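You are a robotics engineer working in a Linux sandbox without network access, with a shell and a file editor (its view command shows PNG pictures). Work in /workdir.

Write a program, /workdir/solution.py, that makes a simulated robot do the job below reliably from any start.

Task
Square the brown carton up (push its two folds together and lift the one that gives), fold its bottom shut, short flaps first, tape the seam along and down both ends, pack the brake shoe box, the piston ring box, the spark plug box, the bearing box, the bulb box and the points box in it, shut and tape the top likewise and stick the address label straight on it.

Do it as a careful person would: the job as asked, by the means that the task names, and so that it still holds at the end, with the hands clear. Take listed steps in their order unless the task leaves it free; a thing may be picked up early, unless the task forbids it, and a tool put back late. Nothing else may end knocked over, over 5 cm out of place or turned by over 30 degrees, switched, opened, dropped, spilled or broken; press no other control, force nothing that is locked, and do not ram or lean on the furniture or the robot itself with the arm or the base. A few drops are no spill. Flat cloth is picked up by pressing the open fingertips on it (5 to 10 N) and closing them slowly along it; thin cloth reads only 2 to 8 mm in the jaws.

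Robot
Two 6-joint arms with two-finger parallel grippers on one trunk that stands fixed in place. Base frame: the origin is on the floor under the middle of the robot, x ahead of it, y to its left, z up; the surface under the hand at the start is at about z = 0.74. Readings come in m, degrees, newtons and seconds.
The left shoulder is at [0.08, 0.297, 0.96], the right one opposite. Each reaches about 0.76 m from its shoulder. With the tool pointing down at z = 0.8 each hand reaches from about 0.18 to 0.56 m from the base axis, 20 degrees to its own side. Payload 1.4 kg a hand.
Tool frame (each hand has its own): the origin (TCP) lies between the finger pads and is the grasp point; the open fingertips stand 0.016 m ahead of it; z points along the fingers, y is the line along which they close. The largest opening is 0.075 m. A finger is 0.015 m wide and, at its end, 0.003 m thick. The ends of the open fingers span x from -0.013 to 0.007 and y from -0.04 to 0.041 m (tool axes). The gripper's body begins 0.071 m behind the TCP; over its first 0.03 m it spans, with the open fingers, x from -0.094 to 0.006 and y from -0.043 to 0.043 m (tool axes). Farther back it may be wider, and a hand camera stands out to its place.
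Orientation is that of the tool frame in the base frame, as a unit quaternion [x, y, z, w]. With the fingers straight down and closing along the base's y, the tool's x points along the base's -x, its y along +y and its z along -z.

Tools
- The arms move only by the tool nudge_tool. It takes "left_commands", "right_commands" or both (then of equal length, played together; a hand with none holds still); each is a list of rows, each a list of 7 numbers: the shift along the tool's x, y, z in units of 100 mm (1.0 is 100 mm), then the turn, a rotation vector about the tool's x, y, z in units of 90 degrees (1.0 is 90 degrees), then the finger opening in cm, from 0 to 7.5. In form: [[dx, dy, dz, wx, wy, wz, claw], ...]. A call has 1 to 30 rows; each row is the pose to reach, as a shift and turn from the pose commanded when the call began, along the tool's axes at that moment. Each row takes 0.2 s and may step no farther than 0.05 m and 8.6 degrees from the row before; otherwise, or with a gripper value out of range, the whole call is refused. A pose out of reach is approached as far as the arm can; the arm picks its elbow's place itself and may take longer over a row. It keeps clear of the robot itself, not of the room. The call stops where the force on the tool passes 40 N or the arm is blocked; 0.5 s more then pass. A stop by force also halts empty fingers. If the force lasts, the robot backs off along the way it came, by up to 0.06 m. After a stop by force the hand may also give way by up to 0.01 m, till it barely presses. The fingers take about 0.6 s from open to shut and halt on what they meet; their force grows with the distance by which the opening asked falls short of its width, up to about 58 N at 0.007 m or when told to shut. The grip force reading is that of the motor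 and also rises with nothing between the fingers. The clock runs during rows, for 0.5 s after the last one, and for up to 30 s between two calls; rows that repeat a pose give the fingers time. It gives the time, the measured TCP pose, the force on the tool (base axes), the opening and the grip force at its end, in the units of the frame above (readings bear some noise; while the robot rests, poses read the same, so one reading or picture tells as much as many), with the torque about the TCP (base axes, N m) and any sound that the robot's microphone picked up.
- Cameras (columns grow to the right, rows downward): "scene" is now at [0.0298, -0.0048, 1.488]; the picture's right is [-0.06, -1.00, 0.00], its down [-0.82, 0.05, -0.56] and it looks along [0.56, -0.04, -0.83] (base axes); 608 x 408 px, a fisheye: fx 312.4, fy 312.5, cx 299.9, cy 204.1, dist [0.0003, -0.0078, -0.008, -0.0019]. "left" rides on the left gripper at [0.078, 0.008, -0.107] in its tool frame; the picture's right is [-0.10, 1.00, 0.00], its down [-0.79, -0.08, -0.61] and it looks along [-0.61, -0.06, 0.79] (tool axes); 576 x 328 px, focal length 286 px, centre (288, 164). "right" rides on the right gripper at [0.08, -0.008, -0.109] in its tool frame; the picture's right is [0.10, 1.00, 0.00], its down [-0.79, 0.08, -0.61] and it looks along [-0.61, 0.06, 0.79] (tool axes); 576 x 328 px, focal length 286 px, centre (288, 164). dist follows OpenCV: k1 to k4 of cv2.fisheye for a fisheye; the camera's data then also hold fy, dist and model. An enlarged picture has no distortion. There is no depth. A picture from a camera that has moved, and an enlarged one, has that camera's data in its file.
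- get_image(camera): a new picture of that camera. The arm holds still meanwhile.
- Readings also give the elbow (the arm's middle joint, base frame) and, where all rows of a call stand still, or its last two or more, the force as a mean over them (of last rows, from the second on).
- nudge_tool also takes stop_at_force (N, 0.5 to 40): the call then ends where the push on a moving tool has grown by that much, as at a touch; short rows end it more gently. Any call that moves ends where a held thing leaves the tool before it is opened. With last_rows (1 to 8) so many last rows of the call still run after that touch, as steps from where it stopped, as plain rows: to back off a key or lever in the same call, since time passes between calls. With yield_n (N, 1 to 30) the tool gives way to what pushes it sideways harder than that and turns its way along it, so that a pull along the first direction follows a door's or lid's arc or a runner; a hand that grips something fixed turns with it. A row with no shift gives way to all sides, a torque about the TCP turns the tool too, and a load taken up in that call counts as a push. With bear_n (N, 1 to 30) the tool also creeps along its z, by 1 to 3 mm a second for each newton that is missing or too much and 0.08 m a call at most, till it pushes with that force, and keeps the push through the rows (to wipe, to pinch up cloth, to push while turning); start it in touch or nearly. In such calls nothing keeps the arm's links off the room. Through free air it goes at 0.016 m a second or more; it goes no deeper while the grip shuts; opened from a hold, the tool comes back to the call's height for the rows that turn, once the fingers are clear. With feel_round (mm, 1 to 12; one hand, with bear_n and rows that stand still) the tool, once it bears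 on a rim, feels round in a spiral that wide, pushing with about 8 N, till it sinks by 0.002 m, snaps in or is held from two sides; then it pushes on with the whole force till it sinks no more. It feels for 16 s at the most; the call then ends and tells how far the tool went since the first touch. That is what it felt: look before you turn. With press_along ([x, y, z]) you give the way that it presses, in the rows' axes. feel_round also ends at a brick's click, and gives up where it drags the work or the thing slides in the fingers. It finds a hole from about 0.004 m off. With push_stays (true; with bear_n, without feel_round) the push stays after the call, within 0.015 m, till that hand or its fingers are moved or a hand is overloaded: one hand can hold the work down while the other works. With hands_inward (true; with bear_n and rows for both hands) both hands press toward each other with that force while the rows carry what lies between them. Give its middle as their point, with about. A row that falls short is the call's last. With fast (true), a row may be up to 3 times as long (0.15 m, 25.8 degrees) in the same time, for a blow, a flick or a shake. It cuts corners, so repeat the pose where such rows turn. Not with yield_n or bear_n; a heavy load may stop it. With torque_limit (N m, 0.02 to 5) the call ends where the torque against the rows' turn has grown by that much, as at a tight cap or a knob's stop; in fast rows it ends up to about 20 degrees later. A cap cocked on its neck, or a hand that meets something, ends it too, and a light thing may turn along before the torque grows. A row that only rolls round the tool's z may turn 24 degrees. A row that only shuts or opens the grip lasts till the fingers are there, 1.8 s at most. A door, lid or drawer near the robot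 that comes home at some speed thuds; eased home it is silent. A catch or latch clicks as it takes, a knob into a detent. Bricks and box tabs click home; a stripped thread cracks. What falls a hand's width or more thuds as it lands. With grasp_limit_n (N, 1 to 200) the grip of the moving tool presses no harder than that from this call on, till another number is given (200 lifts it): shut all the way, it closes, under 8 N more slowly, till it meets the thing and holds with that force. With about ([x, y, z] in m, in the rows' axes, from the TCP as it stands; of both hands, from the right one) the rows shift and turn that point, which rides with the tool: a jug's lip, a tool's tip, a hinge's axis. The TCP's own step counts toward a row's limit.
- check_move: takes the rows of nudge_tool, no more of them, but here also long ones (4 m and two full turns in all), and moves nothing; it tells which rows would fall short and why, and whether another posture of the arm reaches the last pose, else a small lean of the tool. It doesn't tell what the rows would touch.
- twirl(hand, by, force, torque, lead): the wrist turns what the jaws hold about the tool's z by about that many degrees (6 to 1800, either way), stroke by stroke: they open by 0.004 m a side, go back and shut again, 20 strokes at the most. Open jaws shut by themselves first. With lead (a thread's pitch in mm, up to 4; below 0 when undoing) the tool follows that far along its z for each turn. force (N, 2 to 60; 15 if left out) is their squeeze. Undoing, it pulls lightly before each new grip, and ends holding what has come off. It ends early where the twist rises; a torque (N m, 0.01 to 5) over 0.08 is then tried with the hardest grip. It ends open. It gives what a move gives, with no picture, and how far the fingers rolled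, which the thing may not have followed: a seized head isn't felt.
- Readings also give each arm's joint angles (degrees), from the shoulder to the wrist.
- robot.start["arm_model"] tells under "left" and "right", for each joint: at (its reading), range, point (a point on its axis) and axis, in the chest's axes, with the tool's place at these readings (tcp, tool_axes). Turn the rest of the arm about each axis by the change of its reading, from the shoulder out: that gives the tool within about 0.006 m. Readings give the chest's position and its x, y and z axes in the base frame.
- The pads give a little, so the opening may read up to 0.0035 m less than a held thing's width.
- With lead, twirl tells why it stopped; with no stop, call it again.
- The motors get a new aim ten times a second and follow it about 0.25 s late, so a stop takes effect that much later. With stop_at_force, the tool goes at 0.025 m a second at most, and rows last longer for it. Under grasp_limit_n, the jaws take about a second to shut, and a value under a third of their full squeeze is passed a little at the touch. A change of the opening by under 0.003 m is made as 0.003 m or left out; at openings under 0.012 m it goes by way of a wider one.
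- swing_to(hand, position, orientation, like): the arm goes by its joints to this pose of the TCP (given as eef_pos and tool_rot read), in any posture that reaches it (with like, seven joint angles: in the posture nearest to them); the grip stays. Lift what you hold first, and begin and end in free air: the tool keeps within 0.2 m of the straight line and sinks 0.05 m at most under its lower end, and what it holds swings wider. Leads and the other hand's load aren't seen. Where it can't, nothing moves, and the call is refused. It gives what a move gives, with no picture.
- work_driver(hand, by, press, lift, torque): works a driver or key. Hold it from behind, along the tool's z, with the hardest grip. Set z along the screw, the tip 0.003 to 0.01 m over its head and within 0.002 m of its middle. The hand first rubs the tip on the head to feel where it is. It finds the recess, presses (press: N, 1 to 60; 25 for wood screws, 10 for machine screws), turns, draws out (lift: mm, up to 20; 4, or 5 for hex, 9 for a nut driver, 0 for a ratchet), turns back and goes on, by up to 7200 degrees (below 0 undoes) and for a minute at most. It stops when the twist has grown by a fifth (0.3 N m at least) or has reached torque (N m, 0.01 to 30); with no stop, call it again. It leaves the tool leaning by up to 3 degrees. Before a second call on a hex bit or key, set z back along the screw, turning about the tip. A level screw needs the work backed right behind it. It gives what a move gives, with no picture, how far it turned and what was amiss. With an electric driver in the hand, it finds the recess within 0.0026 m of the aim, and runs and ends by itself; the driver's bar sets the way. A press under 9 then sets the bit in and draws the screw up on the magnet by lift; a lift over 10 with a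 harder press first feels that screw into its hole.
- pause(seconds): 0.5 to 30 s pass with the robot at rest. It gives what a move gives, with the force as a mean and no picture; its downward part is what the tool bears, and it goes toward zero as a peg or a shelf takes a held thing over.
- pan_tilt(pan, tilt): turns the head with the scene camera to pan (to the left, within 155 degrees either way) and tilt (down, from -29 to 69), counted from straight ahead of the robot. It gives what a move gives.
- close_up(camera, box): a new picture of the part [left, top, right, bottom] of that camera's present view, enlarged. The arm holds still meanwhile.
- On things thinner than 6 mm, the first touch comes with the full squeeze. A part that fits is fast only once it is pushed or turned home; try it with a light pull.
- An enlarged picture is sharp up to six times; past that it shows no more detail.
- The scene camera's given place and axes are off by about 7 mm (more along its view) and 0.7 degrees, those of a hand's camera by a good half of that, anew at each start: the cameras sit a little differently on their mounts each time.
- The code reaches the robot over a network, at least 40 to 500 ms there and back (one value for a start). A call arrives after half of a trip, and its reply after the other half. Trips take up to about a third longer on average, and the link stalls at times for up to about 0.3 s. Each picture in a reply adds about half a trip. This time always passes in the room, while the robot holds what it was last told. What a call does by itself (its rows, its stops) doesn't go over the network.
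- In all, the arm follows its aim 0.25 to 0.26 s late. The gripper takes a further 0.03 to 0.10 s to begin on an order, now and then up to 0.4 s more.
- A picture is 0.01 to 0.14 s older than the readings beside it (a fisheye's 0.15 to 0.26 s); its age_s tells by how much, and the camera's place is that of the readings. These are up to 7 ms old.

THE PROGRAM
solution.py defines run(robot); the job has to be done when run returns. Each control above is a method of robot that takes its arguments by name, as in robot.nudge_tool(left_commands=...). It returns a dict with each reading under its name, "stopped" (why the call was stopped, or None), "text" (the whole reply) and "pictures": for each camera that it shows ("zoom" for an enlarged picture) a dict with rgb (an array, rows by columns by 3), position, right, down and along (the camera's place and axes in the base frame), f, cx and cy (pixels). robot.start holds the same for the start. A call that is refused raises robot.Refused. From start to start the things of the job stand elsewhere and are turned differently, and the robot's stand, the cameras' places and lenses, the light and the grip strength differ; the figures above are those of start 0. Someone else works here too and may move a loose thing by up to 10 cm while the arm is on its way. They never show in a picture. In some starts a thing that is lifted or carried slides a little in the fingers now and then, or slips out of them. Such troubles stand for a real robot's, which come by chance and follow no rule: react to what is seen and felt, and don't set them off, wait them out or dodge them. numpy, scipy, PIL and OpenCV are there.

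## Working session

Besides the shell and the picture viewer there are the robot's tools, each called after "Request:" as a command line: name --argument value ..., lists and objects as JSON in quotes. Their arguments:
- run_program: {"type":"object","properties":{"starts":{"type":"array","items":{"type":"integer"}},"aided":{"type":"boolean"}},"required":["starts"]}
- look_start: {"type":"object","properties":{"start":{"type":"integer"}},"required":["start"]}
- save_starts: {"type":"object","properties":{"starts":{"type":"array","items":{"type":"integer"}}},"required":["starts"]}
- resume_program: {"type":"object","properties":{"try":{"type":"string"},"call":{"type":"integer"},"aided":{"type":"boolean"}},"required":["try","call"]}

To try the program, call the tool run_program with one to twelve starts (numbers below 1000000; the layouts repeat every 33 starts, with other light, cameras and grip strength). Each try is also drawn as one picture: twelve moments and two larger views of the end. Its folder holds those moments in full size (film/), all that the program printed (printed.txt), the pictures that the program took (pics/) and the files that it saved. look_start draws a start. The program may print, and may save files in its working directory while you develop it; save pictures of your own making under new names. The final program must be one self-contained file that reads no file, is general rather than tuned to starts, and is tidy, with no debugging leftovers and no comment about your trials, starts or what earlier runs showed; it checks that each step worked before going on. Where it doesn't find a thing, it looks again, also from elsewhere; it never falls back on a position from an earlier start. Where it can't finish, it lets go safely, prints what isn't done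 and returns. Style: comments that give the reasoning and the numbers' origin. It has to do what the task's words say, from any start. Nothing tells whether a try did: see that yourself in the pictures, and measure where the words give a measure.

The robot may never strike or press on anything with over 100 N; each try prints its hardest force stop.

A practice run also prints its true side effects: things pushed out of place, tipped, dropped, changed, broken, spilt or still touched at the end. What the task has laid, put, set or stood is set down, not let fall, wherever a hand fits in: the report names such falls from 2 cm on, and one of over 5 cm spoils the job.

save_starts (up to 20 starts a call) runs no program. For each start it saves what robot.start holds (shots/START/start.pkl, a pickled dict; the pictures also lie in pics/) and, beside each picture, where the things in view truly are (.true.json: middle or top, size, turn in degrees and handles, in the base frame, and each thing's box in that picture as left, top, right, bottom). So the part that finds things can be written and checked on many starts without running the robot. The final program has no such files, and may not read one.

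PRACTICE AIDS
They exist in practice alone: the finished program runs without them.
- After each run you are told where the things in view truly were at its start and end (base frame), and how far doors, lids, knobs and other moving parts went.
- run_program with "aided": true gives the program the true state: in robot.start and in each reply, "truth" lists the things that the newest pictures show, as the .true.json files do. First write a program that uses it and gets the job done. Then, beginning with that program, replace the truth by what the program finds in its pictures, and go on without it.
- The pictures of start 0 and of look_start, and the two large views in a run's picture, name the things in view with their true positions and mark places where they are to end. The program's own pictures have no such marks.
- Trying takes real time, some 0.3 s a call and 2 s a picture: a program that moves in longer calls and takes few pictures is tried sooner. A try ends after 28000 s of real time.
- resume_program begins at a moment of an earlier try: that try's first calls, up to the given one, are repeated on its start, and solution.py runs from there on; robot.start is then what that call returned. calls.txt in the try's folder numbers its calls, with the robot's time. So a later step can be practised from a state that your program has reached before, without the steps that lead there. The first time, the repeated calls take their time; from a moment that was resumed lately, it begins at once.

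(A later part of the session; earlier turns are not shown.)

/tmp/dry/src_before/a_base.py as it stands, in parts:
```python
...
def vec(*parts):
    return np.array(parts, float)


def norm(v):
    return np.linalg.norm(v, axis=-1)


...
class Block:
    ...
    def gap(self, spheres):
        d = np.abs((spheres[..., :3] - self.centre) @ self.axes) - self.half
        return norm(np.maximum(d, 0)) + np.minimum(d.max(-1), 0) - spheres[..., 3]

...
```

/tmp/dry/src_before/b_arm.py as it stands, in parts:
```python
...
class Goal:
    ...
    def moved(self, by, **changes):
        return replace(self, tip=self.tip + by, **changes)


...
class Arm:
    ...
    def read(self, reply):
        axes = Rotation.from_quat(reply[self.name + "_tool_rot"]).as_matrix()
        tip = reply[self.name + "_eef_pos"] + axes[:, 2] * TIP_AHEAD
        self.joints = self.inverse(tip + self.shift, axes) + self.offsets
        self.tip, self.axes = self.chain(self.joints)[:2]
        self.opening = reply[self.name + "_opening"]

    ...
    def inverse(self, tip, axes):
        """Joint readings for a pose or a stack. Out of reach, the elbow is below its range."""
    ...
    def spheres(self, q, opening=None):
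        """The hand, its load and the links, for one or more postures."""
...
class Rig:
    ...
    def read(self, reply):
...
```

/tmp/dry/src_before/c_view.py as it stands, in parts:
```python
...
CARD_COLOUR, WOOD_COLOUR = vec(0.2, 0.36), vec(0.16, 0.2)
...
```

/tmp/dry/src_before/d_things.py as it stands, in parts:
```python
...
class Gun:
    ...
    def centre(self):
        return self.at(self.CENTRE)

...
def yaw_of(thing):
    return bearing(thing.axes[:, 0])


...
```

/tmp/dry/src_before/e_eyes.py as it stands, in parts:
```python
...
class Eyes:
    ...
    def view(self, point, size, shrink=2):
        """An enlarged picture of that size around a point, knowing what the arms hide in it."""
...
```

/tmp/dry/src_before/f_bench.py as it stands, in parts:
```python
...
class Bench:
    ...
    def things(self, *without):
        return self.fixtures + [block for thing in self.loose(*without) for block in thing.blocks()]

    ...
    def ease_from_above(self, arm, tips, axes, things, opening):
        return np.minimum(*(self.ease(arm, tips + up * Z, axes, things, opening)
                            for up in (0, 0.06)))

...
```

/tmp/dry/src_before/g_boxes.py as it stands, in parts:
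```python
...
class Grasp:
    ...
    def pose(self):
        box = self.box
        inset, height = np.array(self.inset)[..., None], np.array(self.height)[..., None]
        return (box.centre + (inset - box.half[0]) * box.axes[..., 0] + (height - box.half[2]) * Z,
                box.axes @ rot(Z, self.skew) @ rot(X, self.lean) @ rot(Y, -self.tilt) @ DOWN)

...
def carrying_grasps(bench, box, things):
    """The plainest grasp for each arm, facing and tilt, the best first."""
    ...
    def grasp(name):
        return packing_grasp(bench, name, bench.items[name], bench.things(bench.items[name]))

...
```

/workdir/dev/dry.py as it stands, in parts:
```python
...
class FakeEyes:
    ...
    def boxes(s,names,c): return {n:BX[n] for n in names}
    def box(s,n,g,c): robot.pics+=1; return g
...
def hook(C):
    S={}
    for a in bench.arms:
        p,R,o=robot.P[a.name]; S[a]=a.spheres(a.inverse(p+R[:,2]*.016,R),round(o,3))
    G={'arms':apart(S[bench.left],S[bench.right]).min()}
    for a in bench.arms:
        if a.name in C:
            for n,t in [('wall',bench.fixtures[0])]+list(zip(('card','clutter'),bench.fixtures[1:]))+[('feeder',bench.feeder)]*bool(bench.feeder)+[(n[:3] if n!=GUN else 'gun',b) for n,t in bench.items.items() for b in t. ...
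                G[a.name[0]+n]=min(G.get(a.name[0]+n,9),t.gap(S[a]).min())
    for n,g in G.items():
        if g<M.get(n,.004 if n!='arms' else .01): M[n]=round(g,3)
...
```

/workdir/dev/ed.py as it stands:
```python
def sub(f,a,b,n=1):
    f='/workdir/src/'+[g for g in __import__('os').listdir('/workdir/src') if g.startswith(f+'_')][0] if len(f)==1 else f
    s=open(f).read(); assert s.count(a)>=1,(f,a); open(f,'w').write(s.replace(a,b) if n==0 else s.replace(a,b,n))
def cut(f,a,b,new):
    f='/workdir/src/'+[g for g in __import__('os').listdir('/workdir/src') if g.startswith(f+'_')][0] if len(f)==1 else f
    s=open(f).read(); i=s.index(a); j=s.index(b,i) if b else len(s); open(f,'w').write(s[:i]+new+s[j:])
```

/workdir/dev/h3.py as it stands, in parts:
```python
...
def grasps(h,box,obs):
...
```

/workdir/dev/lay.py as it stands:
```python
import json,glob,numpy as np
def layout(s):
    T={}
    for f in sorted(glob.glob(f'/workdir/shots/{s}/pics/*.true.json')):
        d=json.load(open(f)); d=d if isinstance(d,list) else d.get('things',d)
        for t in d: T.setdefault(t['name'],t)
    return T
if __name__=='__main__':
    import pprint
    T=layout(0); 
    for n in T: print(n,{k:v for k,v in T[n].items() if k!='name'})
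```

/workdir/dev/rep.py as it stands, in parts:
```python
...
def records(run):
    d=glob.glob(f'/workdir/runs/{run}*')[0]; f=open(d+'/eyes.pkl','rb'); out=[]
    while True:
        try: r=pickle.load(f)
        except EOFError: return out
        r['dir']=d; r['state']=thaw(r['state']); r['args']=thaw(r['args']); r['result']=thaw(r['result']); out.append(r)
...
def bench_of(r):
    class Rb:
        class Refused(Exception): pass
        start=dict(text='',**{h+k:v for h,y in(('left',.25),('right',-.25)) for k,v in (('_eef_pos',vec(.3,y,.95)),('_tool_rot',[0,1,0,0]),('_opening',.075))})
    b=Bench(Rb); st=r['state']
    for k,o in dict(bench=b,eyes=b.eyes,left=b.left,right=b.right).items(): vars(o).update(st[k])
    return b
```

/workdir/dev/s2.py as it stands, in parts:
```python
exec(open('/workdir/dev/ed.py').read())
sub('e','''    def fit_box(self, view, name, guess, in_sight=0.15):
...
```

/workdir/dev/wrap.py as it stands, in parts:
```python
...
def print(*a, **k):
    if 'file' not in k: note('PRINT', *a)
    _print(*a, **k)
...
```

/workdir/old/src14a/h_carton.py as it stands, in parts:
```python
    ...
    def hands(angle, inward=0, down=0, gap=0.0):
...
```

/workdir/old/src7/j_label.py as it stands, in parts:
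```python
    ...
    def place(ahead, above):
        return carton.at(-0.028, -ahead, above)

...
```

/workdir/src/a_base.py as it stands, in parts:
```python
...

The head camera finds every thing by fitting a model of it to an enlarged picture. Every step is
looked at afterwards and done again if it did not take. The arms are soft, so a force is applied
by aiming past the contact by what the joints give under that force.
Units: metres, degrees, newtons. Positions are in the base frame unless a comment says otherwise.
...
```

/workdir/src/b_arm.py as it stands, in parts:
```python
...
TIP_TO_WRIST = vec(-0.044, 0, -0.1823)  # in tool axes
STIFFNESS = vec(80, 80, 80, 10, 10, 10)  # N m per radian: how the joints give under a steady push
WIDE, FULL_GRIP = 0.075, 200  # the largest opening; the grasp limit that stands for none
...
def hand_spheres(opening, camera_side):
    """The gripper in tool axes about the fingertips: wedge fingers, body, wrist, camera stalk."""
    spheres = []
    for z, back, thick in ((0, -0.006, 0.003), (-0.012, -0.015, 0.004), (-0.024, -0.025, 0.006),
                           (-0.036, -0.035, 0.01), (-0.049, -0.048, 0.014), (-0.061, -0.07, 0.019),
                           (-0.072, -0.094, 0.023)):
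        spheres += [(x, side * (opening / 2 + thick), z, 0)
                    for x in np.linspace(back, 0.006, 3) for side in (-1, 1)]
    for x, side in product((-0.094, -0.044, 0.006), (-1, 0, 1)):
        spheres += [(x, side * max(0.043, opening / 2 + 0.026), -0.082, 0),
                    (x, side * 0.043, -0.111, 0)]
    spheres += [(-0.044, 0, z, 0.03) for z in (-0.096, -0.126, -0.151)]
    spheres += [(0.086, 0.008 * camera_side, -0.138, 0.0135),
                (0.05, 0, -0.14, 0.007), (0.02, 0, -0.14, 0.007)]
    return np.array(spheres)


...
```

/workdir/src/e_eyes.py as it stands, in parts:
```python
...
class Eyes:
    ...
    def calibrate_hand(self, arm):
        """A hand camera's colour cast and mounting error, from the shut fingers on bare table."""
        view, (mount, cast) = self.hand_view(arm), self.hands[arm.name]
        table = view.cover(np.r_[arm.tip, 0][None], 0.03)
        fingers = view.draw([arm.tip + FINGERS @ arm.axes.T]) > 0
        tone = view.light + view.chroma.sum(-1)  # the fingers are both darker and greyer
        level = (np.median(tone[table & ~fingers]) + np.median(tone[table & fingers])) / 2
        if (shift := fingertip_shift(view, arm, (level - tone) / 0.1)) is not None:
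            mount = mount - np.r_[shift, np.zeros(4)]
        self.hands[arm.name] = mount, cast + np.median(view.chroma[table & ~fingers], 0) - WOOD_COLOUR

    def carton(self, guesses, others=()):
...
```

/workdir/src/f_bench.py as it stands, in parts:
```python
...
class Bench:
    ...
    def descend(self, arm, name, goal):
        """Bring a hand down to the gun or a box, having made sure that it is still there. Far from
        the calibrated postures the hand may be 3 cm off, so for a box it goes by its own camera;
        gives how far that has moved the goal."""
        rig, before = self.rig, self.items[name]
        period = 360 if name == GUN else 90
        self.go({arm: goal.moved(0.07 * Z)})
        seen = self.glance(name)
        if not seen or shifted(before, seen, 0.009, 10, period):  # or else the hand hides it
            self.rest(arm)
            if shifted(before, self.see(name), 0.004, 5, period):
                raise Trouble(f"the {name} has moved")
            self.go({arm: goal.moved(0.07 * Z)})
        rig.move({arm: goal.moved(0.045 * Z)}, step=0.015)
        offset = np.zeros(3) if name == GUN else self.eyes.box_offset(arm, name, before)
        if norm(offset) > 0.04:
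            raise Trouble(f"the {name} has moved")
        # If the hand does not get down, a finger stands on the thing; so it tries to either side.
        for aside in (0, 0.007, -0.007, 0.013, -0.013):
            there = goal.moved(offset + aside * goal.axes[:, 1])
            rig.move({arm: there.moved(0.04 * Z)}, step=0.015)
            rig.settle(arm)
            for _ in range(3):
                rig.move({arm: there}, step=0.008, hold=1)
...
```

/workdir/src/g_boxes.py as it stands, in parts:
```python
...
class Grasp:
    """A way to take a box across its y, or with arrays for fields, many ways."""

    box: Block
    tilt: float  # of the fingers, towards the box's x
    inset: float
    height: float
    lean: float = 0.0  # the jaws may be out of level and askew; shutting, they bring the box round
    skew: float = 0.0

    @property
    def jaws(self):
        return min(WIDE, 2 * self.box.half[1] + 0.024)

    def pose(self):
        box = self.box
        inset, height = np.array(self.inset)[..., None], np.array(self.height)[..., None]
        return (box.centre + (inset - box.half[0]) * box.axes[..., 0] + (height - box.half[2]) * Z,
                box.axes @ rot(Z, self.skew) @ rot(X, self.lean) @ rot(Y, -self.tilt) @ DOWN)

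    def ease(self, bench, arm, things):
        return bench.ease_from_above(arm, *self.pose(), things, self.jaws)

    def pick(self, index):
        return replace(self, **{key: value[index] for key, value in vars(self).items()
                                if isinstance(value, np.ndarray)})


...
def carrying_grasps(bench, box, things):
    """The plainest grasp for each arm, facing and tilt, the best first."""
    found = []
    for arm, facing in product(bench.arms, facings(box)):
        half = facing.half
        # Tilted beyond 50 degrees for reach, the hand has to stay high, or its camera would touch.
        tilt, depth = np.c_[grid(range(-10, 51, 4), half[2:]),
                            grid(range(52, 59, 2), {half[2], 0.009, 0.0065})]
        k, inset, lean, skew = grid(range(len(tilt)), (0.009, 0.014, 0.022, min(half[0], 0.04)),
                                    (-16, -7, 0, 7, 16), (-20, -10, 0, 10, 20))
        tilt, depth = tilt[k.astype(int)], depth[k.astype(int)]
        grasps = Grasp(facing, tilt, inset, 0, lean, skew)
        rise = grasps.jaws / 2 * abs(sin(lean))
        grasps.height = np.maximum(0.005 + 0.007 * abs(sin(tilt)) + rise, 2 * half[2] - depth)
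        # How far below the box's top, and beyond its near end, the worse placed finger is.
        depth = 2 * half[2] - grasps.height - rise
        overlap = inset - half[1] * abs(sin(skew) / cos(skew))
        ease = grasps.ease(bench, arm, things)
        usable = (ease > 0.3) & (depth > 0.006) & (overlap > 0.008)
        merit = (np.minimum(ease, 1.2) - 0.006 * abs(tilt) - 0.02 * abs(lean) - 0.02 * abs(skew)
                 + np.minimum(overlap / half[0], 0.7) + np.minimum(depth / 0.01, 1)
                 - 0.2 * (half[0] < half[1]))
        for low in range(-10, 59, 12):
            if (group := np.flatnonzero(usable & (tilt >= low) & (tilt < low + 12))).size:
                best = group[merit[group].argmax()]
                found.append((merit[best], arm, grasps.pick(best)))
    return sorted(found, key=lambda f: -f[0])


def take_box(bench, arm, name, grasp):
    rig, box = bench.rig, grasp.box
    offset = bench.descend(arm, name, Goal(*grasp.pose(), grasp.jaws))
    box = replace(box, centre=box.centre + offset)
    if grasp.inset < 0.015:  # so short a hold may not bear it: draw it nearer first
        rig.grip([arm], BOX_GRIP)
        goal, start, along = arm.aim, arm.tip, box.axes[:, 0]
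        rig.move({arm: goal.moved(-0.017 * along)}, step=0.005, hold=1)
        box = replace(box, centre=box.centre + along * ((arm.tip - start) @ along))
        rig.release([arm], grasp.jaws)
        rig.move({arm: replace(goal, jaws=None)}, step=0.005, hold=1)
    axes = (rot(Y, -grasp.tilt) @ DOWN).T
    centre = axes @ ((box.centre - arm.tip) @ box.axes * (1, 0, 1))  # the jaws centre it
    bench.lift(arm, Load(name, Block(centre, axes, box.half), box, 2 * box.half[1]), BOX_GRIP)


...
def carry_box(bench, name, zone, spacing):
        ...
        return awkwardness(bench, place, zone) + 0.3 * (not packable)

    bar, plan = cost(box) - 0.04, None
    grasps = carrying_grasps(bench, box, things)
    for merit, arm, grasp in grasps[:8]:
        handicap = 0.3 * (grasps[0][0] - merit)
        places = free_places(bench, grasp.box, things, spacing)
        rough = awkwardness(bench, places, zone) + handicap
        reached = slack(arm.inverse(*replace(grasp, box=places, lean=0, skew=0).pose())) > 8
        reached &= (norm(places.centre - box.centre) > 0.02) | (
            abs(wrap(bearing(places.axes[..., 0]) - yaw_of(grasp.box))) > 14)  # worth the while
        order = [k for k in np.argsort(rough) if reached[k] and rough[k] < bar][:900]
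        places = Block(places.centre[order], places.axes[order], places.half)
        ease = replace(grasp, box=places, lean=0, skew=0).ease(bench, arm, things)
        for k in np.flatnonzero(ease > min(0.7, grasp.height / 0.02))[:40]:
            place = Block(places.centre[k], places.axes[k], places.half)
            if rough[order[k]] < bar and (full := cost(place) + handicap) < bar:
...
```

```bash
cd /workdir/dev && python - <<'E'
exec(open('/workdir/dev/ed.py').read())
sub('b','''STIFFNESS = vec''','''CAMERA = vec(0.086, 0, -0.138)  # the hand's, from the fingertips in tool axes
STIFFNESS = vec''')
sub('b','''    spheres += [(0.086, 0.008 * camera_side, -0.138, 0.0135),
                (0.05, 0, -0.14, 0.007), (0.02, 0, -0.14, 0.007)]''','''    spheres += [(*(CAMERA + 0.008 * camera_side * Y), 0.0135),
                (0.05, 0, -0.14, 0.007), (0.02, 0, -0.14, 0.007)]''')
sub('g','''        usable = (ease > 0.3) & (depth > 0.006) & (overlap > 0.008)
''','''        # Skimming the table, the camera has to keep 2 cm off things, as the box is drawn nearer.
        tips, axes = grasps.pose()
        camera = np.c_[tips + axes @ CAMERA, 0 * tilt + 0.035]
        usable = ((ease > 0.3) & (depth > 0.006) & (overlap > 0.008)
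                  & ((tilt < 35) | (np.min([thing.gap(camera) for thing in things], 0) > 0)))
''')
sub('f','''        if norm(offset) > 0.04:''','''        if norm(offset) > 0.05:''')
sub('f','''the hand may be 3 cm off''','''the hand may be 4 cm off''')
sub('e','''        self.hands[arm.name] = mount, cast + np.median(view.chroma[table & ~fingers], 0) - WOOD_COLOUR
''','''        cast = cast + np.median(view.chroma[table & ~fingers], 0) - WOOD_COLOUR
        self.hands[arm.name] = mount, cast
''')
sub('a','''The head camera finds every thing by fitting a model of it to an enlarged picture. Every step is
looked at afterwards and done again if it did not take. The arms are soft, so a force is applied
by aiming past the contact by what the joints give under that force.''','''The head camera finds every thing by fitting a model of it to an enlarged picture, and a hand's own
camera guides it the last way to a box. Every step is looked at afterwards and done again if it did
not take. The arms are soft, so a force is applied by aiming past the contact by what the joints
give under that force.''')
E
(B=1 Q=1 python dry.py $(seq 0 16) > /tmp/dry/b0.txt 2>&1 &) ; B=1 Q=1 timeout 570 python dry.py $(seq 17 32) > /tmp/dry/b1.txt 2>&1; sleep 20; pgrep -f dry.py; cat /tmp/dry/a?.txt > /tmp/dry/A; cat /tmp/dry/b?.txt > /tmp/dry/B; diff -U1 /tmp/dry/A /tmp/dry/B | cut -c1-330
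```

```text
18971
--- /tmp/dry/A	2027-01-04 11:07:16.890887593 +0000
+++ /tmp/dry/B	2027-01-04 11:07:16.891146263 +0000
@@ -1,52 +1 @@
-== start 0 0.243 -0.533
-   making room  {} l:poi(-2,22) >0.43,0.38 l:spa(-2,40) >0.42,0.45 l:pis(18,22) >0.31,0.43
-   packing the boxes  {'lean': (11, 'left', [0.36, 0.1, 0.96], 'miss 0')} l:bul(10,20) l:poi(20,18) l:spa(20,22) l:bra(10,26) l:bea(34,22) >0.42,0.38 l:bea(0,20) l:pis(0,20)
-== start 1 0.293 -0.633
-   making room  {} l:spa(-2,40) >0.42,0.38 l:poi(-2,22) >0.42,0.30 l:bul(2,35) >0.33,0.30 l:pis(18,22) >0.50,0.32
-   packing the boxes  {'lean': (11, 'left', [0.36, 0.1, 0.96], 'miss 0')} l:bul(10,20) l:poi(20,18) l:spa(20,22) l:bra(42,40,l7,s0) >0.38,0.36 l:bra(10,26) l:bea(10,20) l:pis(0,20)
-== start 2 0.343 -0.533
-   making room  {'lpis': -0.007} l:bul(-2,35) >0.41,0.38 l:spa(-2,40) >0.40,0.45 l:bea(18,22) >0.49,0.41 l:pis(56,14,l0,s-10) >0.58,0.41
-   packing the boxes  {'lean': (13, 'left', [0.39, 0.1, 0.96], 'miss 0'), 'lpoi': -0.012} l:bul(10,20) l:spa(20,22) l:poi(38,14) >0.40,0.38 l:poi(20,18) l:bra(52,40,l-7,s-20) >0.40,0.32 l:bra(10,26) l:bea(0,20) l:pis(-5,20)
-== start 3 0.243 -0.633
-   making room  {'lpoi': -0.012} l:bea(-2,22) >0.42,0.38 l:bul(-2,35) >0.33,0.38 l:spa(-2,40,l-7,s0) >0.43,0.30 l:poi(26,14) >0.31,0.30 l:pis(38,22) >0.60,0.28
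-   packing the boxes  {'lean': (9, 'left', [0.36, 0.1, 0.95], 'miss 0')} l:poi(5,18) l:bul(10,20) l:spa(20,22) l:bra(10,26) l:bea(0,20) l:pis(20,20)
-== start 4 0.343 -0.433
-   making room  {'rpis': -0.007, 'lean': (3, 'right', [0.38, 0.32, 0.83], 'miss 0')} l:poi(-2,22) >0.38,0.43 l:spa(14,40) >0.53,0.50 r:pis(52,9) >0.38,0.32 l:pis(-2,22) >0.50,0.56
-   packing the boxes  {'lean': (13, 'left', [0.39, 0.1, 0.96], 'miss 0'), 'lbra': -0.018} l:poi(20,18) l:bul(10,20) l:spa(20,22) TURN bra l:bra(54,40) >0.41,0.38 l:bra(10,26) l:bea(34,22) >0.41,0.38 l:bea(0,20) l:pis(0,20)
-== start 5 0.293 -0.583
-   making room  {'lpis': -0.008} l:bul(-2,35) >0.36,0.30 l:pis(46,14) >0.47,0.30 l:pis(-2,22) >0.45,0.43
-   packing the boxes  {'lean': (12, 'left', [0.36, 0.1, 0.97], 'miss 0'), 'lspa': -0.01} l:bul(10,20) l:poi(30,18) l:spa(2,14) >0.44,0.33 l:spa(20,22) l:bra(30,40,l-7,s0) >0.45,0.32 l:bra(10,26) l:bea(0,20) l:pis(0,20)
-== start 6 0.243 -0.583
-   making room  {} l:pis(-2,22) >0.45,0.35 l:bea(52,22) >0.51,0.41
-   packing the boxes  {'lean': (11, 'left', [0.36, 0.1, 0.96], 'miss 0')} l:bul(10,20) l:poi(20,18) l:bra(25,26) l:spa(42,40,l0,s-10) >0.40,0.43 l:spa(20,22) l:bea(0,20) l:pis(0,20)
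-== start 7 0.343 -0.583
-   making room  {'lpoi': -0.012} l:pis(-2,22) >0.38,0.38 l:spa(-2,40) >0.40,0.29 l:poi(46,14) >0.55,0.33
-   packing the boxes  {'lean': (13, 'left', [0.39, 0.1, 0.96], 'miss 0')} l:spa(20,22) l:bul(10,20) l:poi(20,18) l:bra(38,40) >0.44,0.29 l:bra(10,26) l:bea(0,20) l:pis(0,20)
-== start 8 0.193 -0.483
-   making room  {} l:poi(-2,22) >0.38,0.38 l:bul(-2,35) >0.40,0.47 l:bea(-2,22) >0.31,0.38 l:pis(-2,22) >0.34,0.52 l:spa(22,40) >0.49,0.43
-   packing the boxes  {'lean': (11, 'left', [0.36, 0.1, 0.96], 'miss 0')} l:poi(20,18) l:bul(10,20) l:spa(20,22) l:bra(10,26) l:bea(0,20) l:pis(0,20)
-== start 9 0.243 -0.483
-   making room  {} l:poi(10,22) >0.37,0.38 l:bea(-2,22) >0.43,0.44 l:pis(14,22) >0.30,0.44
-   packing the boxes  {'lean': (11, 'left', [0.36, 0.1, 0.96], 'miss 0')} l:poi(20,18) l:bul(10,20) l:spa(20,22) l:bra(-2,40,l7,s0) >0.45,0.35 l:bra(10,26) l:bea(0,20) l:pis(0,20)
-== start 10 0.293 -0.483
-   making room  {} l:bra(-2,40) >0.41,0.43 l:poi(2,22) >0.51,0.44 l:pis(-2,22) >0.35,0.52
-   packing the boxes  {'lean': (11, 'left', [0.36, 0.1, 0.96], 'miss 0'), 'lspa': -0.011} l:bra(10,26) l:bul(10,20) l:poi(20,18) TURN spa l:spa(42,40) >0.42,0.38 l:spa(20,22) l:bea(34,22) >0.42,0.38 l:bea(0,20) l:pis(0,20)
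-== start 11 0.293 -0.533
-   making room  {} l:poi(-2,22) >0.38,0.32 l:bea(-2,22) >0.45,0.50
-   packing the boxes  {'lean': (11, 'left', [0.36, 0.1, 0.96], 'miss 0')} l:poi(20,18) l:spa(20,22) l:bul(10,20) l:bra(26,40,l-7,s-10) >0.42,0.38 l:bra(10,26) l:bea(0,20) l:pis(30,28) >0.42,0.38 l:pis(0,20)
-== start 12 0.293 -0.533
-   making room  {'lpoi': -0.012} l:pis(-2,22) >0.39,0.41 l:bul(-2,35) >0.47,0.45 l:spa(-2,40) >0.50,0.38 l:bea(-2,22) >0.33,0.35 l:poi(46,14) >0.35,0.47
-   packing the boxes  {'lean': (11, 'left', [0.36, 0.1, 0.96], 'miss 0'), 'lbra': -0.014} l:poi(20,18) l:bul(10,20) l:spa(20,22) TURN bra l:bra(42,40) >0.45,0.32 l:bra(10,26) l:bea(0,20) l:pis(0,20)
-== start 13 0.243 -0.583
-   making room  {} l:bea(-2,22) >0.36,0.35 l:bul(-2,35) >0.36,0.44 l:pis(-2,22) >0.52,0.35 l:poi(10,22) >0.54,0.44
-   packing the boxes  {'lean': (11, 'left', [0.36, 0.1, 0.96], 'miss 0'), 'lspa': -0.011} l:bul(10,20) l:bra(10,26) l:poi(20,18) TURN spa l:spa(42,40) >0.43,0.43 l:spa(20,22) l:bea(0,20) l:pis(0,20)
-== start 14 0.243 -0.483
-   making room  {} l:bul(-2,35) >0.36,0.36 l:pis(-2,22) >0.48,0.48 l:bra(2,40) >0.31,0.52 l:bea(26,22) >0.30,0.43
-   packing the boxes  {'lean': (11, 'left', [0.36, 0.1, 0.96], 'miss 0'), 'lpoi': -0.012} l:bul(10,20) l:bra(10,26) l:spa(20,22) l:poi(42,14) >0.42,0.38 l:poi(20,18) l:bea(0,20) l:pis(0,20)
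-== start 15 0.193 -0.433
-   making room  {'lpoi': -0.012} l:bul(-2,35) >0.25,0.43 l:poi(-2,14) >0.37,0.45 l:pis(-2,22) >0.37,0.57 l:bra(14,40) >0.56,0.52
-   packing the boxes  {'lean': (11, 'left', [0.36, 0.1, 0.96], 'miss 0')} l:bul(10,20) l:poi(20,18) l:spa(20,22) l:bra(15,26) l:bea(0,20) l:pis(0,20)
-== start 16 0.293 -0.533
-   making room  {} l:bul(-2,35) >0.42,0.38 l:spa(-2,40) >0.38,0.44 l:pis(34,22) >0.35,0.33
-   packing the boxes  {'lean': (11, 'left', [0.36, 0.1, 0.96], 'miss 0')} l:spa(20,22) l:bul(10,20) l:poi(20,18) l:bra(46,40) >0.44,0.41 l:bra(10,26) l:bea(26,22) >0.42,0.38 l:bea(0,20) l:pis(0,20)
 == start 17 0.343 -0.483
```

```bash
while pgrep -f "python dry.py" >/dev/null; do sleep 3; done; cat /tmp/dry/b?.txt > /tmp/dry/B; diff -U1 /tmp/dry/A /tmp/dry/B | sed "s/'lean': ([^)]*)//" | grep -v "^    " | cut -c1-300 | head -40
```

```text
--- /tmp/dry/A	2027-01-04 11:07:16.890887593 +0000
+++ /tmp/dry/B	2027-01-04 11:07:27.230592677 +0000
@@ -5,6 +5,10 @@
-   packing the boxes  {} l:bul(10,20) l:poi(20,18) l:spa(20,22) l:bra(42,40,l7,s0) >0.38,0.36 l:bra(10,26) l:bea(10,20) l:pis(0,20)
+   packing the boxes  {} l:bul(10,20) l:poi(20,18) l:spa(20,22) l:bra(38,40,l7,s10) >0.38,0.36 l:bra(10,26) l:bea(10,20) l:pis(0,20)
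 == start 2 0.343 -0.533
-   making room  {'lpis': -0.007} l:bul(-2,35) >0.41,0.38 l:spa(-2,40) >0.40,0.45 l:bea(18,22) >0.49,0.41 l:pis(56,14,l0,s-10) >0.58,0.41
-   packing the boxes  {, 'lpoi': -0.012} l:bul(10,20) l:spa(20,22) l:poi(38,14) >0.40,0.38 l:poi(20,18) l:bra(52,40,l-7,s-20) >0.40,0.32 l:bra(10,26) l:bea(0,20) l:pis(-5,20)
+   making room  {} l:bul(-2,35) >0.41,0.38 l:spa(-2,40) >0.40,0.45 l:bea(18,22) >0.49,0.41 STUCK pis
+the piston ring box can't be got at; trying again
+the piston ring box can't be got at; trying again
+the piston ring box can't be got at; trying again
+the piston ring box can't be got at; trying again
+   packing the boxes TROUBLE the piston ring box can't be got at ['l:bul(10,20)', 'l:spa(20,22)', 'l:poi(38,14)', '>0.40,0.38', 'l:poi(20,18)', 'l:bra(52,40,l-7,s-20)', '>0.40,0.32', 'l:bra(10,26)', 'l:bea(0,20)', 'STUCK pis', 'STUCK pis', 'STUCK pis', 'STUCK pis', 'STUCK pis', 'STUCK pis', 'STUCK 
 == start 3 0.243 -0.633
@@ -13,10 +17,10 @@
 == start 4 0.343 -0.433
-   making room  {'rpis': -0.007, } l:poi(-2,22) >0.38,0.43 l:spa(14,40) >0.53,0.50 r:pis(52,9) >0.38,0.32 l:pis(-2,22) >0.50,0.56
-   packing the boxes  {, 'lbra': -0.018} l:poi(20,18) l:bul(10,20) l:spa(20,22) TURN bra l:bra(54,40) >0.41,0.38 l:bra(10,26) l:bea(34,22) >0.41,0.38 l:bea(0,20) l:pis(0,20)
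+   making room  {} l:poi(-2,22) >0.38,0.43 l:spa(14,40) >0.53,0.50 STUCK pis
+   packing the boxes  {, 'lbra': -0.018, 'rpis': -0.007} l:poi(20,18) l:bul(10,20) l:spa(20,22) TURN bra l:bra(54,40) >0.41,0.38 l:bra(10,26) l:bea(34,22) >0.41,0.38 l:bea(0,20) r:pis(54,14) >0.41,0.32 l:pis(0,20)
 == start 5 0.293 -0.583
-   making room  {'lpis': -0.008} l:bul(-2,35) >0.36,0.30 l:pis(46,14) >0.47,0.30 l:pis(-2,22) >0.45,0.43
+   making room  {} l:bul(-2,35) >0.36,0.30 l:pis(46,28,l0,s10) >0.47,0.30 l:pis(-2,22) >0.45,0.43
 == start 6 0.243 -0.583
-   making room  {} l:pis(-2,22) >0.45,0.35 l:bea(52,22) >0.51,0.41
-   packing the boxes  {} l:bul(10,20) l:poi(20,18) l:bra(25,26) l:spa(42,40,l0,s-10) >0.40,0.43 l:spa(20,22) l:bea(0,20) l:pis(0,20)
+   making room  {} l:pis(-2,22) >0.45,0.35 l:bea(42,27,l0,s-10) >0.48,0.44
+   packing the boxes  {} l:bul(10,20) l:poi(20,18) l:bra(25,26) l:spa(42,40,l0,s-10) >0.37,0.41 l:spa(20,22) l:bea(0,20) l:pis(0,20)
 == start 7 0.343 -0.583
```

```bash
cd /workdir/dev && python - <<'E'
exec(open('/workdir/dev/ed.py').read())
sub('g','''        # Skimming the table, the camera has to keep 2 cm off things, as the box is drawn nearer.
        tips, axes = grasps.pose()
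        camera = np.c_[tips + axes @ CAMERA, 0 * tilt + 0.035]
        usable = ((ease > 0.3) & (depth > 0.006) & (overlap > 0.008)
                  & ((tilt < 35) | (np.min([thing.gap(camera) for thing in things], 0) > 0)))
''','''        usable = (ease > 0.3) & (depth > 0.006) & (overlap > 0.008)
        # Far out, where the hand's place is least sure, its camera keeps 2 cm off other boxes.
        tips, axes = grasps.pose()
        camera = np.c_[tips + axes @ CAMERA, 0 * tilt + 0.035]
        for other in neighbours:
            usable &= (tilt < 35) | (other.gap(camera) > 0)
''')
sub('g','''    """The plainest grasp for each arm, facing and tilt, the best first."""
    found = []
''','''    """The plainest grasp for each arm, facing and tilt, the best first."""
    neighbours = [item for item in bench.items.values() if any(item is thing for thing in things)]
    found = []
''')
E
(B=1 Q=1 python dry.py $(seq 0 16) > /tmp/dry/b0.txt 2>&1 &) ; B=1 Q=1 timeout 500 python dry.py $(seq 17 32) > /tmp/dry/b1.txt 2>&1; while pgrep -f "python dry.py" >/dev/null; do sleep 3; done; cat /tmp/dry/b?.txt > /tmp/dry/B; diff -U2 /tmp/dry/A /tmp/dry/B | sed "s/'lean': ([^)]*)//; s/ l:...([-0-9]*,[0-9]*) >0.[345].,0...//g; s/ l:...(1\?0,2[06])//g; s/ l:...(20,[12][28])//g" | grep -v "^    " | grep -B1 "^[+-]" | grep -v "^--" | cut -c1-200 | head -70
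```

```text
+++ /tmp/dry/B	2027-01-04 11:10:26.691153200 +0000
@@ -1,53 +1,2 @@
-== start 0 0.243 -0.533
-   making room  {}
-   packing the boxes  {}
-== start 1 0.293 -0.633
-   making room  {}
-   packing the boxes  {} l:bra(42,40,l7,s0) >0.38,0.36
-== start 2 0.343 -0.533
-   making room  {'lpis': -0.007} l:pis(56,14,l0,s-10) >0.58,0.41
-   packing the boxes  {, 'lpoi': -0.012} l:bra(52,40,l-7,s-20) >0.40,0.32 l:pis(-5,20)
-== start 3 0.243 -0.633
-   making room  {'lpoi': -0.012} l:spa(-2,40,l-7,s0) >0.43,0.30 l:pis(38,22) >0.60,0.28
-   packing the boxes  {} l:poi(5,18) l:pis(20,20)
-== start 4 0.343 -0.433
-   making room  {'rpis': -0.007, } r:pis(52,9) >0.38,0.32
-   packing the boxes  {, 'lbra': -0.018} TURN bra
-== start 5 0.293 -0.583
-   making room  {'lpis': -0.008}
-   packing the boxes  {, 'lspa': -0.01} l:poi(30,18) l:bra(30,40,l-7,s0) >0.45,0.32
-== start 6 0.243 -0.583
-   making room  {}
-   packing the boxes  {} l:bra(25,26) l:spa(42,40,l0,s-10) >0.40,0.43
-== start 7 0.343 -0.583
-   making room  {'lpoi': -0.012}
-   packing the boxes  {}
-== start 8 0.193 -0.483
-   making room  {}
-   packing the boxes  {}
-== start 9 0.243 -0.483
-   making room  {}
-   packing the boxes  {} l:bra(-2,40,l7,s0) >0.45,0.35
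-== start 10 0.293 -0.483
-   making room  {}
-   packing the boxes  {, 'lspa': -0.011} TURN spa
-== start 11 0.293 -0.533
-   making room  {}
-   packing the boxes  {} l:bra(26,40,l-7,s-10) >0.42,0.38
-== start 12 0.293 -0.533
-   making room  {'lpoi': -0.012}
-   packing the boxes  {, 'lbra': -0.014} TURN bra
-== start 13 0.243 -0.583
-   making room  {}
-   packing the boxes  {, 'lspa': -0.011} TURN spa
-== start 14 0.243 -0.483
-   making room  {}
-   packing the boxes  {, 'lpoi': -0.012}
-== start 15 0.193 -0.433
-   making room  {'lpoi': -0.012} l:bul(-2,35) >0.25,0.43
-   packing the boxes  {} l:bra(15,26)
-== start 16 0.293 -0.533
-   making room  {}
-   packing the boxes  {}
```

```bash
while [ $(grep -c "== start" /tmp/dry/b0.txt) -lt 17 ]; do sleep 3; done; cat /tmp/dry/b?.txt > /tmp/dry/B; python - <<'E'
import re
def rd(f):
    d={}
    for l in open(f):
        if l.startswith('=='): k=int(l.split()[2]); d[k]=''
        else: d[k]+=re.sub(r"'lean': \([^)]*\)","",l.strip())[:400]+' | '
    return d
A,B=rd('/tmp/dry/A'),rd('/tmp/dry/B')
for k in A:
    if A[k]!=B[k]:
        far=lambda s:re.findall(r"\w:\w+\((?:3[5-9]|[45]\d)[^)]*\)|STUCK \w+|TURN \w+|TROUBLE|\|",s)
        print(k,A[k].count('>'),*far(A[k])); print('   ',B[k].count('>'),*far(B[k])[:14])
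E
```

```text
5 5 l:pis(46,14) | |
    5 l:pis(46,28,l0,s10) | |
```

```bash
cd /workdir/dev && grep -A2 "start 32" /tmp/dry/B | cut -c1-250; cat > s_.py <<'E'
exec(open('rep.py').read())
R=records('131_start98'); r=[r for r in R if r['n']>=132][0]; b=bench_of(r)
box=b.items['points box']; print(box.centre,yaw_of(box)); things=b.things(box)
for n in b.boxes(): print(n,b.items[n].centre.round(3),round(yaw_of(b.items[n])))
print(b.carton)
for m,arm,g in carrying_grasps(b,box,things):
    tip,axes=g.pose(); cam=tip+axes@CAMERA
    q=arm.inverse(tip,axes); S=arm.spheres(q,g.jaws)
    print(round(m,2),arm.name,g.tilt,g.inset,g.lean,g.skew,cam.round(3),[(k,round(t.gap(S).min(),3),t.gap(S).argmin()) for k,t in enumerate(things) if t.gap(S).min()<0.03],len(S))
E
python s_.py
```

```text
== start 32 0.293 -0.633
   making room  {'lpoi': -0.009, 'lbra': -0.006} l:spa(-2,40) >0.42,0.38 l:bea(2,22) >0.47,0.32 r:pis(38,22) >0.44,0.23 l:pis(-2,22) >0.33,0.38 l:poi(56,9) >0.65,0.24
   packing the boxes  {'lean': (12, 'left', [0.36, 0.1, 0.97], 'miss 0')} l:bul(10,20) l:spa(20,22) l:bra(25,26) l:poi(30,18) l:bea(0,20) l:pis(0,20)
[0.771 0.188 0.752] 77.75914696893949
brake shoe box [0.602 0.328 0.758] -61
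bulb box [0.366 0.289 0.759] 43
spark plug box [0.424 0.396 0.753] 15
points box [0.771 0.188 0.752] 78
bearing box [0.466 0.348 0.751] 91
piston ring box [0.349 0.434 0.749] -53
Tube(centre=array([ 0.425, -0.074,  0.   ]), yaw=np.float64(1.0), rise=np.float64(0.0), taped=False)
```

```bash
cd /workdir/dev && sed 's/^    for n,g in G.items():/    if G.get("lbra",1)<0.002 and "brake shoe box" in bench.items: print(round(G["lbra"],4),bench.items["brake shoe box"].gap(S[bench.left]).argmin(),len(S[bench.left]),robot.P["left"][0].round(3),bench.items["brake shoe box"].centre.round(3),bench.items.get("points box",bench.items["brake shoe box"]).centre.round(3))\n&/' dry.py > s_.py; N=2 B=1 Q=1 python s_.py 32 | cut -c1-200 | head
```

```text
== start 32 0.293 -0.633
-0.001 63 110 [0.645 0.25  0.789] [0.606 0.328 0.758] [0.606 0.328 0.758]
-0.0048 63 110 [0.645 0.25  0.783] [0.606 0.328 0.758] [0.606 0.328 0.758]
-0.0058 63 110 [0.645 0.25  0.777] [0.606 0.328 0.758] [0.606 0.328 0.758]
-0.0058 63 110 [0.645 0.25  0.772] [0.606 0.328 0.758] [0.606 0.328 0.758]
-0.0058 63 110 [0.645 0.25  0.766] [0.606 0.328 0.758] [0.606 0.328 0.758]
-0.0058 63 110 [0.645 0.25  0.766] [0.606 0.328 0.758] [0.606 0.328 0.758]
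-0.0058 63 110 [0.645 0.25  0.762] [0.606 0.328 0.758] [0.606 0.328 0.758]
-0.0058 63 110 [0.645 0.25  0.762] [0.606 0.328 0.758] [0.606 0.328 0.758]
-0.0058 63 110 [0.645 0.25  0.762] [0.606 0.328 0.758] [0.606 0.328 0.758]
```

```bash
cd /workdir/dev && python - <<'E'
exec(open('/workdir/dev/ed.py').read())
cut('g','''        # Far out, where the hand's place is least sure''','''        merit = (np.minimum(ease, 1.2) - 0.006''','')
sub('g','''    neighbours = [item for item in bench.items.values() if any(item is thing for thing in things)]
''','')
sub('g','''        return bench.ease_from_above(arm, *self.pose(), things, self.jaws)
''','''        tips, axes = self.pose()
        ease = bench.ease_from_above(arm, tips, axes, things, self.jaws)
        # Tilted for reach, the hand is least sure of its place: its camera keeps 2 cm off boxes.
        camera = np.c_[tips + axes @ CAMERA, 0 * ease + 0.035]
        for item in bench.items.values():
            if any(item is thing for thing in things):
                ease[(self.tilt > 35) & (item.gap(camera) < 0)] = 0
        return ease

    def carried_to(self, place):
        """The hold that this grasp ends in, with the box at another place."""
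        return replace(self, box=place, inset=self.inset + self.draw, lean=0, skew=0)
''')
sub('g','''    def pose(self):
        box = self.box
''','''    @property
    def draw(self):
        """A short hold may not bear the box, so it is first drawn this much nearer."""
        return 0.017 * (self.inset < 0.015)

    def pose(self):
        box = self.box
''')
sub('g','''    if grasp.inset < 0.015:  # so short a hold may not bear it: draw it nearer first
''','''    if grasp.draw:
''')
sub('g','goal.moved(-0.017 * along)','goal.moved(-grasp.draw * along)')
sub('g','replace(grasp, box=places, lean=0, skew=0)','grasp.carried_to(places)',0)
E
cat > /tmp/dry/go.sh <<'E'
cd /workdir/dev
B=1 Q=1 python dry.py $(seq 0 16) > /tmp/dry/b0.txt 2>&1 &
B=1 Q=1 python dry.py $(seq 17 32) > /tmp/dry/b1.txt 2>&1; wait; cat /tmp/dry/b?.txt > /tmp/dry/B
python - <<'F'
import re
def rd(f):
    d={}
    for l in open(f):
        if l.startswith('=='): k=int(l.split()[2]); d[k]=''
        else: d[k]+=re.sub(r"'lean': \([^)]*\)","",l.strip())[:400]+' | '
    return d
A,B=rd('/tmp/dry/A'),rd('/tmp/dry/B')
for k in A:
    far=lambda s:re.findall(r"\w:\w+\((?:3[5-9]|[45]\d)[^)]*\)|STUCK \w+|TURN \w+|TROUBLE|\|",s)
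    if far(A[k])!=far(B[k]) or A[k].count('>')!=B[k].count('>'):
        print(k,A[k].count('>'),*far(A[k])); print('   ',B[k].count('>'),*far(B[k])[:14])
F
E
bash /tmp/dry/go.sh
```

```text
5 5 l:pis(46,14) | |
    5 l:pis(46,28,l0,s10) | |
32 5 r:pis(38,22) l:poi(56,9) | |
    6 r:pis(38,22) l:poi(56,9) | l:poi(42,14) |
```

```bash
cd /workdir/dev && awk 'length>100 {print FILENAME": "FNR}' ../src/*.py; python mk.py 99; df -h /workdir | tail -1
```

```text
/dev/vda        252G   12G   70G  15% /
```

Request:
run_program --starts '[120,131,128,123,101,103,104,105,106,111,116,119]'

```text
start 120: the program ran to its end; ended at 1725 s after 959 calls; force stops 0; side effects: none; picture: runs/135_start120/film.png
truly, at the start (base frame, m): brake shoe box middle [0.607, 0.514, 0.758], turned 86.0 degrees; brown carton inside top [0.433, 0.155, 0.818], turned -90.0 degrees; piston ring box middle [0.657, 0.238, 0.749], turned 84.0 degrees; spark plug box middle [0.489, 0.457, 0.753], turned -58.0 degrees; bearing box middle [0.698, 0.428, 0.751], turned 22.0 degrees; bulb box middle [0.361, 0.434, 0.759], turned -78.0 degrees; points box middle [0.658, 0.156, 0.752], turned 68.0 degrees; address label middle [0.593, -0.325, 0.815], turned -90.0 degrees; brown carton back bottom flap middle [0.389, 0.005, 0.751], turned to 0.0 degrees (shut 90.0, open 0.0); brown carton front bottom flap middle [0.389, 0.155, 0.742], turned to 0.0 degrees (shut 90.0, open 0.0); brown carton back wall middle [0.478, 0.005, 0.751], turned to 178.0 degrees (shut 90.0, open 0.0); brown carton left bottom flap middle [0.393, 0.19, 0.748], turned to 0.0 degrees (shut 90.0, open 0.0); brown carton left wall middle [0.478, 0.19, 0.748], turned to 2.0 degrees (shut 90.0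, open 0.0); brown carton back top flap middle [0.567, 0.005, 0.751], turned to 0.0 degrees (shut 90.0, open 0.0); red tape gun middle [0.512, -0.198, 0.769], turned 5.0 degrees; brown carton left top flap middle [0.563, 0.19, 0.748], turned to 0.0 degrees (shut 90.0, open 0.0)
truly, at the end (base frame, m): brown carton middle [0.39, 0.094, 0.792], turned 32.0 degrees; piston ring box middle [0.446, 0.009, 0.814], turned -147.0 degrees; address label middle [0.441, 0.004, 0.845], turned -60.0 degrees; label feeder middle [0.619, -0.325, 0.777], turned -90.0 degrees; red tape gun middle [0.52, -0.197, 0.769], turned 4.0 degrees; brown carton back top flap middle [0.454, -0.002, 0.843], turned to 90.3 degrees (shut 90.0, open 0.0); brown carton left top flap middle [0.369, -0.008, 0.839], turned to 90.9 degrees (shut 90.0, open 0.0); brown carton back wall middle [0.474, -0.035, 0.792], turned to 91.6 degrees (shut 90.0, open 0.0); brown carton front top flap middle [0.41, 0.062, 0.843], turned to 90.3 degrees (shut 90.0, open 0.0)
truly, parts that move: brown carton back bottom flap turns from 90 (shut) to 0 (open) degrees: 0 at the start, -7 to 90.5 on the way, 90 at the end; brown carton front bottom flap turns from 90 (shut) to 0 (open) degrees: 0 at the start, -0.2 to 90.5 on the way, 90 at the end; brown carton back wall turns from 90 (shut) to 0 (open) degrees: 178 at the start, 45 to 178 on the way, 91.6 at the end; brown carton left bottom flap turns from 90 (shut) to 0 (open) degrees: 0 at the start, -0.3 to 156.8 on the way, 89.7 at the end; brown carton left wall turns from 90 (shut) to 0 (open) degrees: 2 at the start, 2 to 135 on the way, 88.4 at the end; brown carton back top flap turns from 90 (shut) to 0 (open) degrees: 0 at the start, 0 to 90.4 on the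 way, 90.3 at the end; brown carton left top flap turns from 90 (shut) to 0 (open) degrees: 0 at the start, 0 to 152.4 on the way, 90.9 at the end; brown carton front top flap turns from 90 (shut) to 0 (open) degrees: 0 at the start, -0.4 to 90.4 on the way, 90.3 at the end
a pose was out of reach; trying again
Done.
calls 959 t 1724.8 real 1727

start 131: the program ran to its end; ended at 1537 s after 864 calls; force stops 0; side effects: none; picture: runs/135_start131/film.png
truly, at the start (base frame, m): brown carton middle [0.426, -0.071, 0.742], turned -89.0 degrees; brake shoe box middle [0.606, 0.328, 0.758], turned -61.0 degrees; brown carton inside top [0.381, -0.072, 0.818], turned -89.0 degrees; piston ring box middle [0.658, -0.04, 0.749], turned 110.0 degrees; spark plug box middle [0.409, 0.154, 0.753], turned -25.0 degrees; bearing box middle [0.53, 0.17, 0.751], turned 140.0 degrees; bulb box middle [0.368, 0.288, 0.759], turned -136.0 degrees; points box middle [0.777, 0.188, 0.752], turned 78.0 degrees; address label middle [0.573, -0.546, 0.815], turned -84.0 degrees; brown carton front bottom flap middle [0.337, -0.072, 0.742], turned to 0.0 degrees (shut 90.0, open 0.0); brown carton left bottom flap middle [0.34, -0.037, 0.748], turned to 0.0 degrees (shut 90.0, open 0.0); brown carton back bottom flap middle [0.339, -0.222, 0.751], turned to 0.0 degrees (shut 90.0, open 0.0); brown carton left wall middle [0.425, -0.036, 0.748], turned to 2.0 degrees (shut 90.0, open 0.0); brown carton back wall middle [0.428, -0.221, 0.751], turned to 178.0 degrees (shut 90.0, open 0.0); steel plate middle [0.443, 0.54, 0.753], turned -80.0 degrees; brown carton left top flap middle [0.51, -0.034, 0.748], turned to 0.0 degrees (shut 90.0, open 0.0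)
truly, at the end (base frame, m): brown carton middle [0.36, 0.061, 0.792], turned 63.0 degrees; piston ring box middle [0.456, 0.017, 0.814], turned -24.0 degrees; address label middle [0.452, 0.011, 0.845], turned -28.0 degrees; red tape gun middle [0.476, -0.392, 0.769], turned 4.0 degrees; steel plate middle [0.443, 0.54, 0.753], turned -80.0 degrees; plate rest middle [0.518, 0.54, 0.746], turned -90.0 degrees; brown carton left top flap middle [0.396, -0.036, 0.839], turned to 90.7 degrees (shut 90.0, open 0.0); steel plate middle [0.593, 0.54, 0.753], turned -60.0 degrees; brown carton left wall middle [0.38, -0.071, 0.792], turned to 87.6 degrees (shut 90.0, open 0.0); brown carton back top flap middle [0.466, 0.015, 0.843], turned to 90.2 degrees (shut 90.0, open 0.0)
truly, parts that move: brown carton front bottom flap turns from 90 (shut) to 0 (open) degrees: 0 at the start, -0.2 to 90.4 on the way, 90 at the end; brown carton left bottom flap turns from 90 (shut) to 0 (open) degrees: 0 at the start, 0 to 154.6 on the way, 89.7 at the end; brown carton back bottom flap turns from 90 (shut) to 0 (open) degrees: 0 at the start, -1.8 to 90.4 on the way, 90 at the end; brown carton left wall turns from 90 (shut) to 0 (open) degrees: 2 at the start, 2 to 135 on the way, 87.6 at the end; brown carton back wall turns from 90 (shut) to 0 (open) degrees: 178 at the start, 45 to 178 on the way, 92.4 at the end; brown carton left top flap turns from 90 (shut) to 0 (open) degrees: 0 at the start, 0 to 152.4 on the way, 90.7 at the end; brown carton back top flap turns from 90 (shut) to 0 (open) degrees: 0 at the start, 0 to 90.3 on the way, 90.2 at the end; brown carton front top flap turns from 90 (shut) to 0 (open) degrees: 0 at the start, -0.2 to 90.4 on the way,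 90.2 at the end
Done.
calls 864 t 1536.5 real 1527

start 128: the program ran to its end; ended at 2189 s after 1097 calls; force stops 0; side effects: points box was let fall 2 cm into its place; picture: runs/135_start128/film.png
truly, at the start (base frame, m): brown carton middle [0.407, -0.025, 0.742], turned -91.0 degrees; brake shoe box middle [0.46, 0.313, 0.758], turned -173.0 degrees; brown carton inside top [0.362, -0.025, 0.818], turned -91.0 degrees; piston ring box middle [0.302, 0.195, 0.749], turned 46.0 degrees; spark plug box middle [0.564, 0.112, 0.753], turned 167.0 degrees; bearing box middle [0.406, 0.21, 0.751], turned -102.0 degrees; bulb box middle [0.275, 0.331, 0.759], turned 54.0 degrees; points box middle [0.611, 0.214, 0.752], turned -56.0 degrees; address label middle [0.604, -0.497, 0.815], turned -74.0 degrees; brown carton front bottom flap middle [0.318, -0.024, 0.742], turned to 0.0 degrees (shut 90.0, open 0.0); brown carton left bottom flap middle [0.322, 0.011, 0.748], turned to 0.0 degrees (shut 90.0, open 0.0); brown carton back bottom flap middle [0.317, -0.174, 0.751], turned to 0.0 degrees (shut 90.0, open 0.0); brown carton left wall middle [0.407, 0.01, 0.748], turned to 2.0 degrees (shut 90.0, open 0.0); brown carton back wall middle [0.406, -0.175, 0.751], turned to 178.0 degrees (shut 90.0, open 0.0); brown carton left top flap middle [0.492, 0.009, 0.748], turned to 0.0 degrees (shut 90.0, open 0.0); brown carton front top flap middle [0.496, -0.026, 0.742], turned to 0.0 degrees (shut 90.0, open 0.0)
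truly, at the end (base frame, m): brown carton middle [0.509, 0.02, 0.792], turned -98.0 degrees; piston ring box middle [0.412, 0.033, 0.814], turned -8.0 degrees; address label middle [0.463, 0.014, 0.846], turned -11.0 degrees; red tape gun middle [0.394, -0.369, 0.769], turned -12.0 degrees; brown carton right top flap middle [0.423, -0.042, 0.839], turned to 90.0 degrees (shut 90.0, open 0.0); brown carton right wall middle [0.417, -0.08, 0.792], turned to 90.0 degrees (shut 90.0, open 0.0); label feeder middle [0.628, -0.49, 0.777], turned -74.0 degrees; steel plate middle [0.493, 0.59, 0.753], turned -60.0 degrees; brown carton left wall middle [0.448, 0.142, 0.792], turned to 90.0 degrees (shut 90.0, open 0.0); brown carton front top flap middle [0.471, 0.026, 0.843], turned to 90.3 degrees (shut 90.0, open 0.0); plate rest middle [0.418, 0.59, 0.746], turned -90.0 degrees; steel plate middle [0.343, 0.59, 0.753], turned -80.0 degrees
truly, parts that move: brown carton front bottom flap turns from 90 (shut) to 0 (open) degrees: 0 at the start, -0.6 to 90.4 on the way, 90 at the end; brown carton left bottom flap turns from 90 (shut) to 0 (open) degrees: 0 at the start, 0 to 155.5 on the way, 89.7 at the end; brown carton back bottom flap turns from 90 (shut) to 0 (open) degrees: 0 at the start, -1 to 90.4 on the way, 90 at the end; brown carton left wall turns from 90 (shut) to 0 (open) degrees: 2 at the start, 2 to 135 on the way, 90 at the end; brown carton back wall turns from 90 (shut) to 0 (open) degrees: 178 at the start, 45 to 178 on the way, 90 at the end; brown carton left top flap turns from 90 (shut) to 0 (open) degrees: 0 at the start, 0 to 152.4 on the way, 90.8 at the end; brown carton front top flap turns from 90 (shut) to 0 (open) degrees: 0 at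 the start, -0.9 to 90.4 on the way, 90.3 at the end; brown carton back top flap turns from 90 (shut) to 0 (open) degrees: 0 at the start, 0 to 90.4 on the way, 90.2 at the end
the brake shoe box is not in the hand; trying again
the brake shoe box is not in the hand; trying again
the brake shoe box is not in the hand; trying again
the brake shoe box is not in the hand; trying again
the tape has not been laid in one piece; trying again
a long flap has not given way; trying again
Done.
calls 1097 t 2188.7 real 2144

start 123: the program ran to its end; ended at 1508 s after 828 calls; force stops 0; side effects: none; picture: runs/135_start123/film.png
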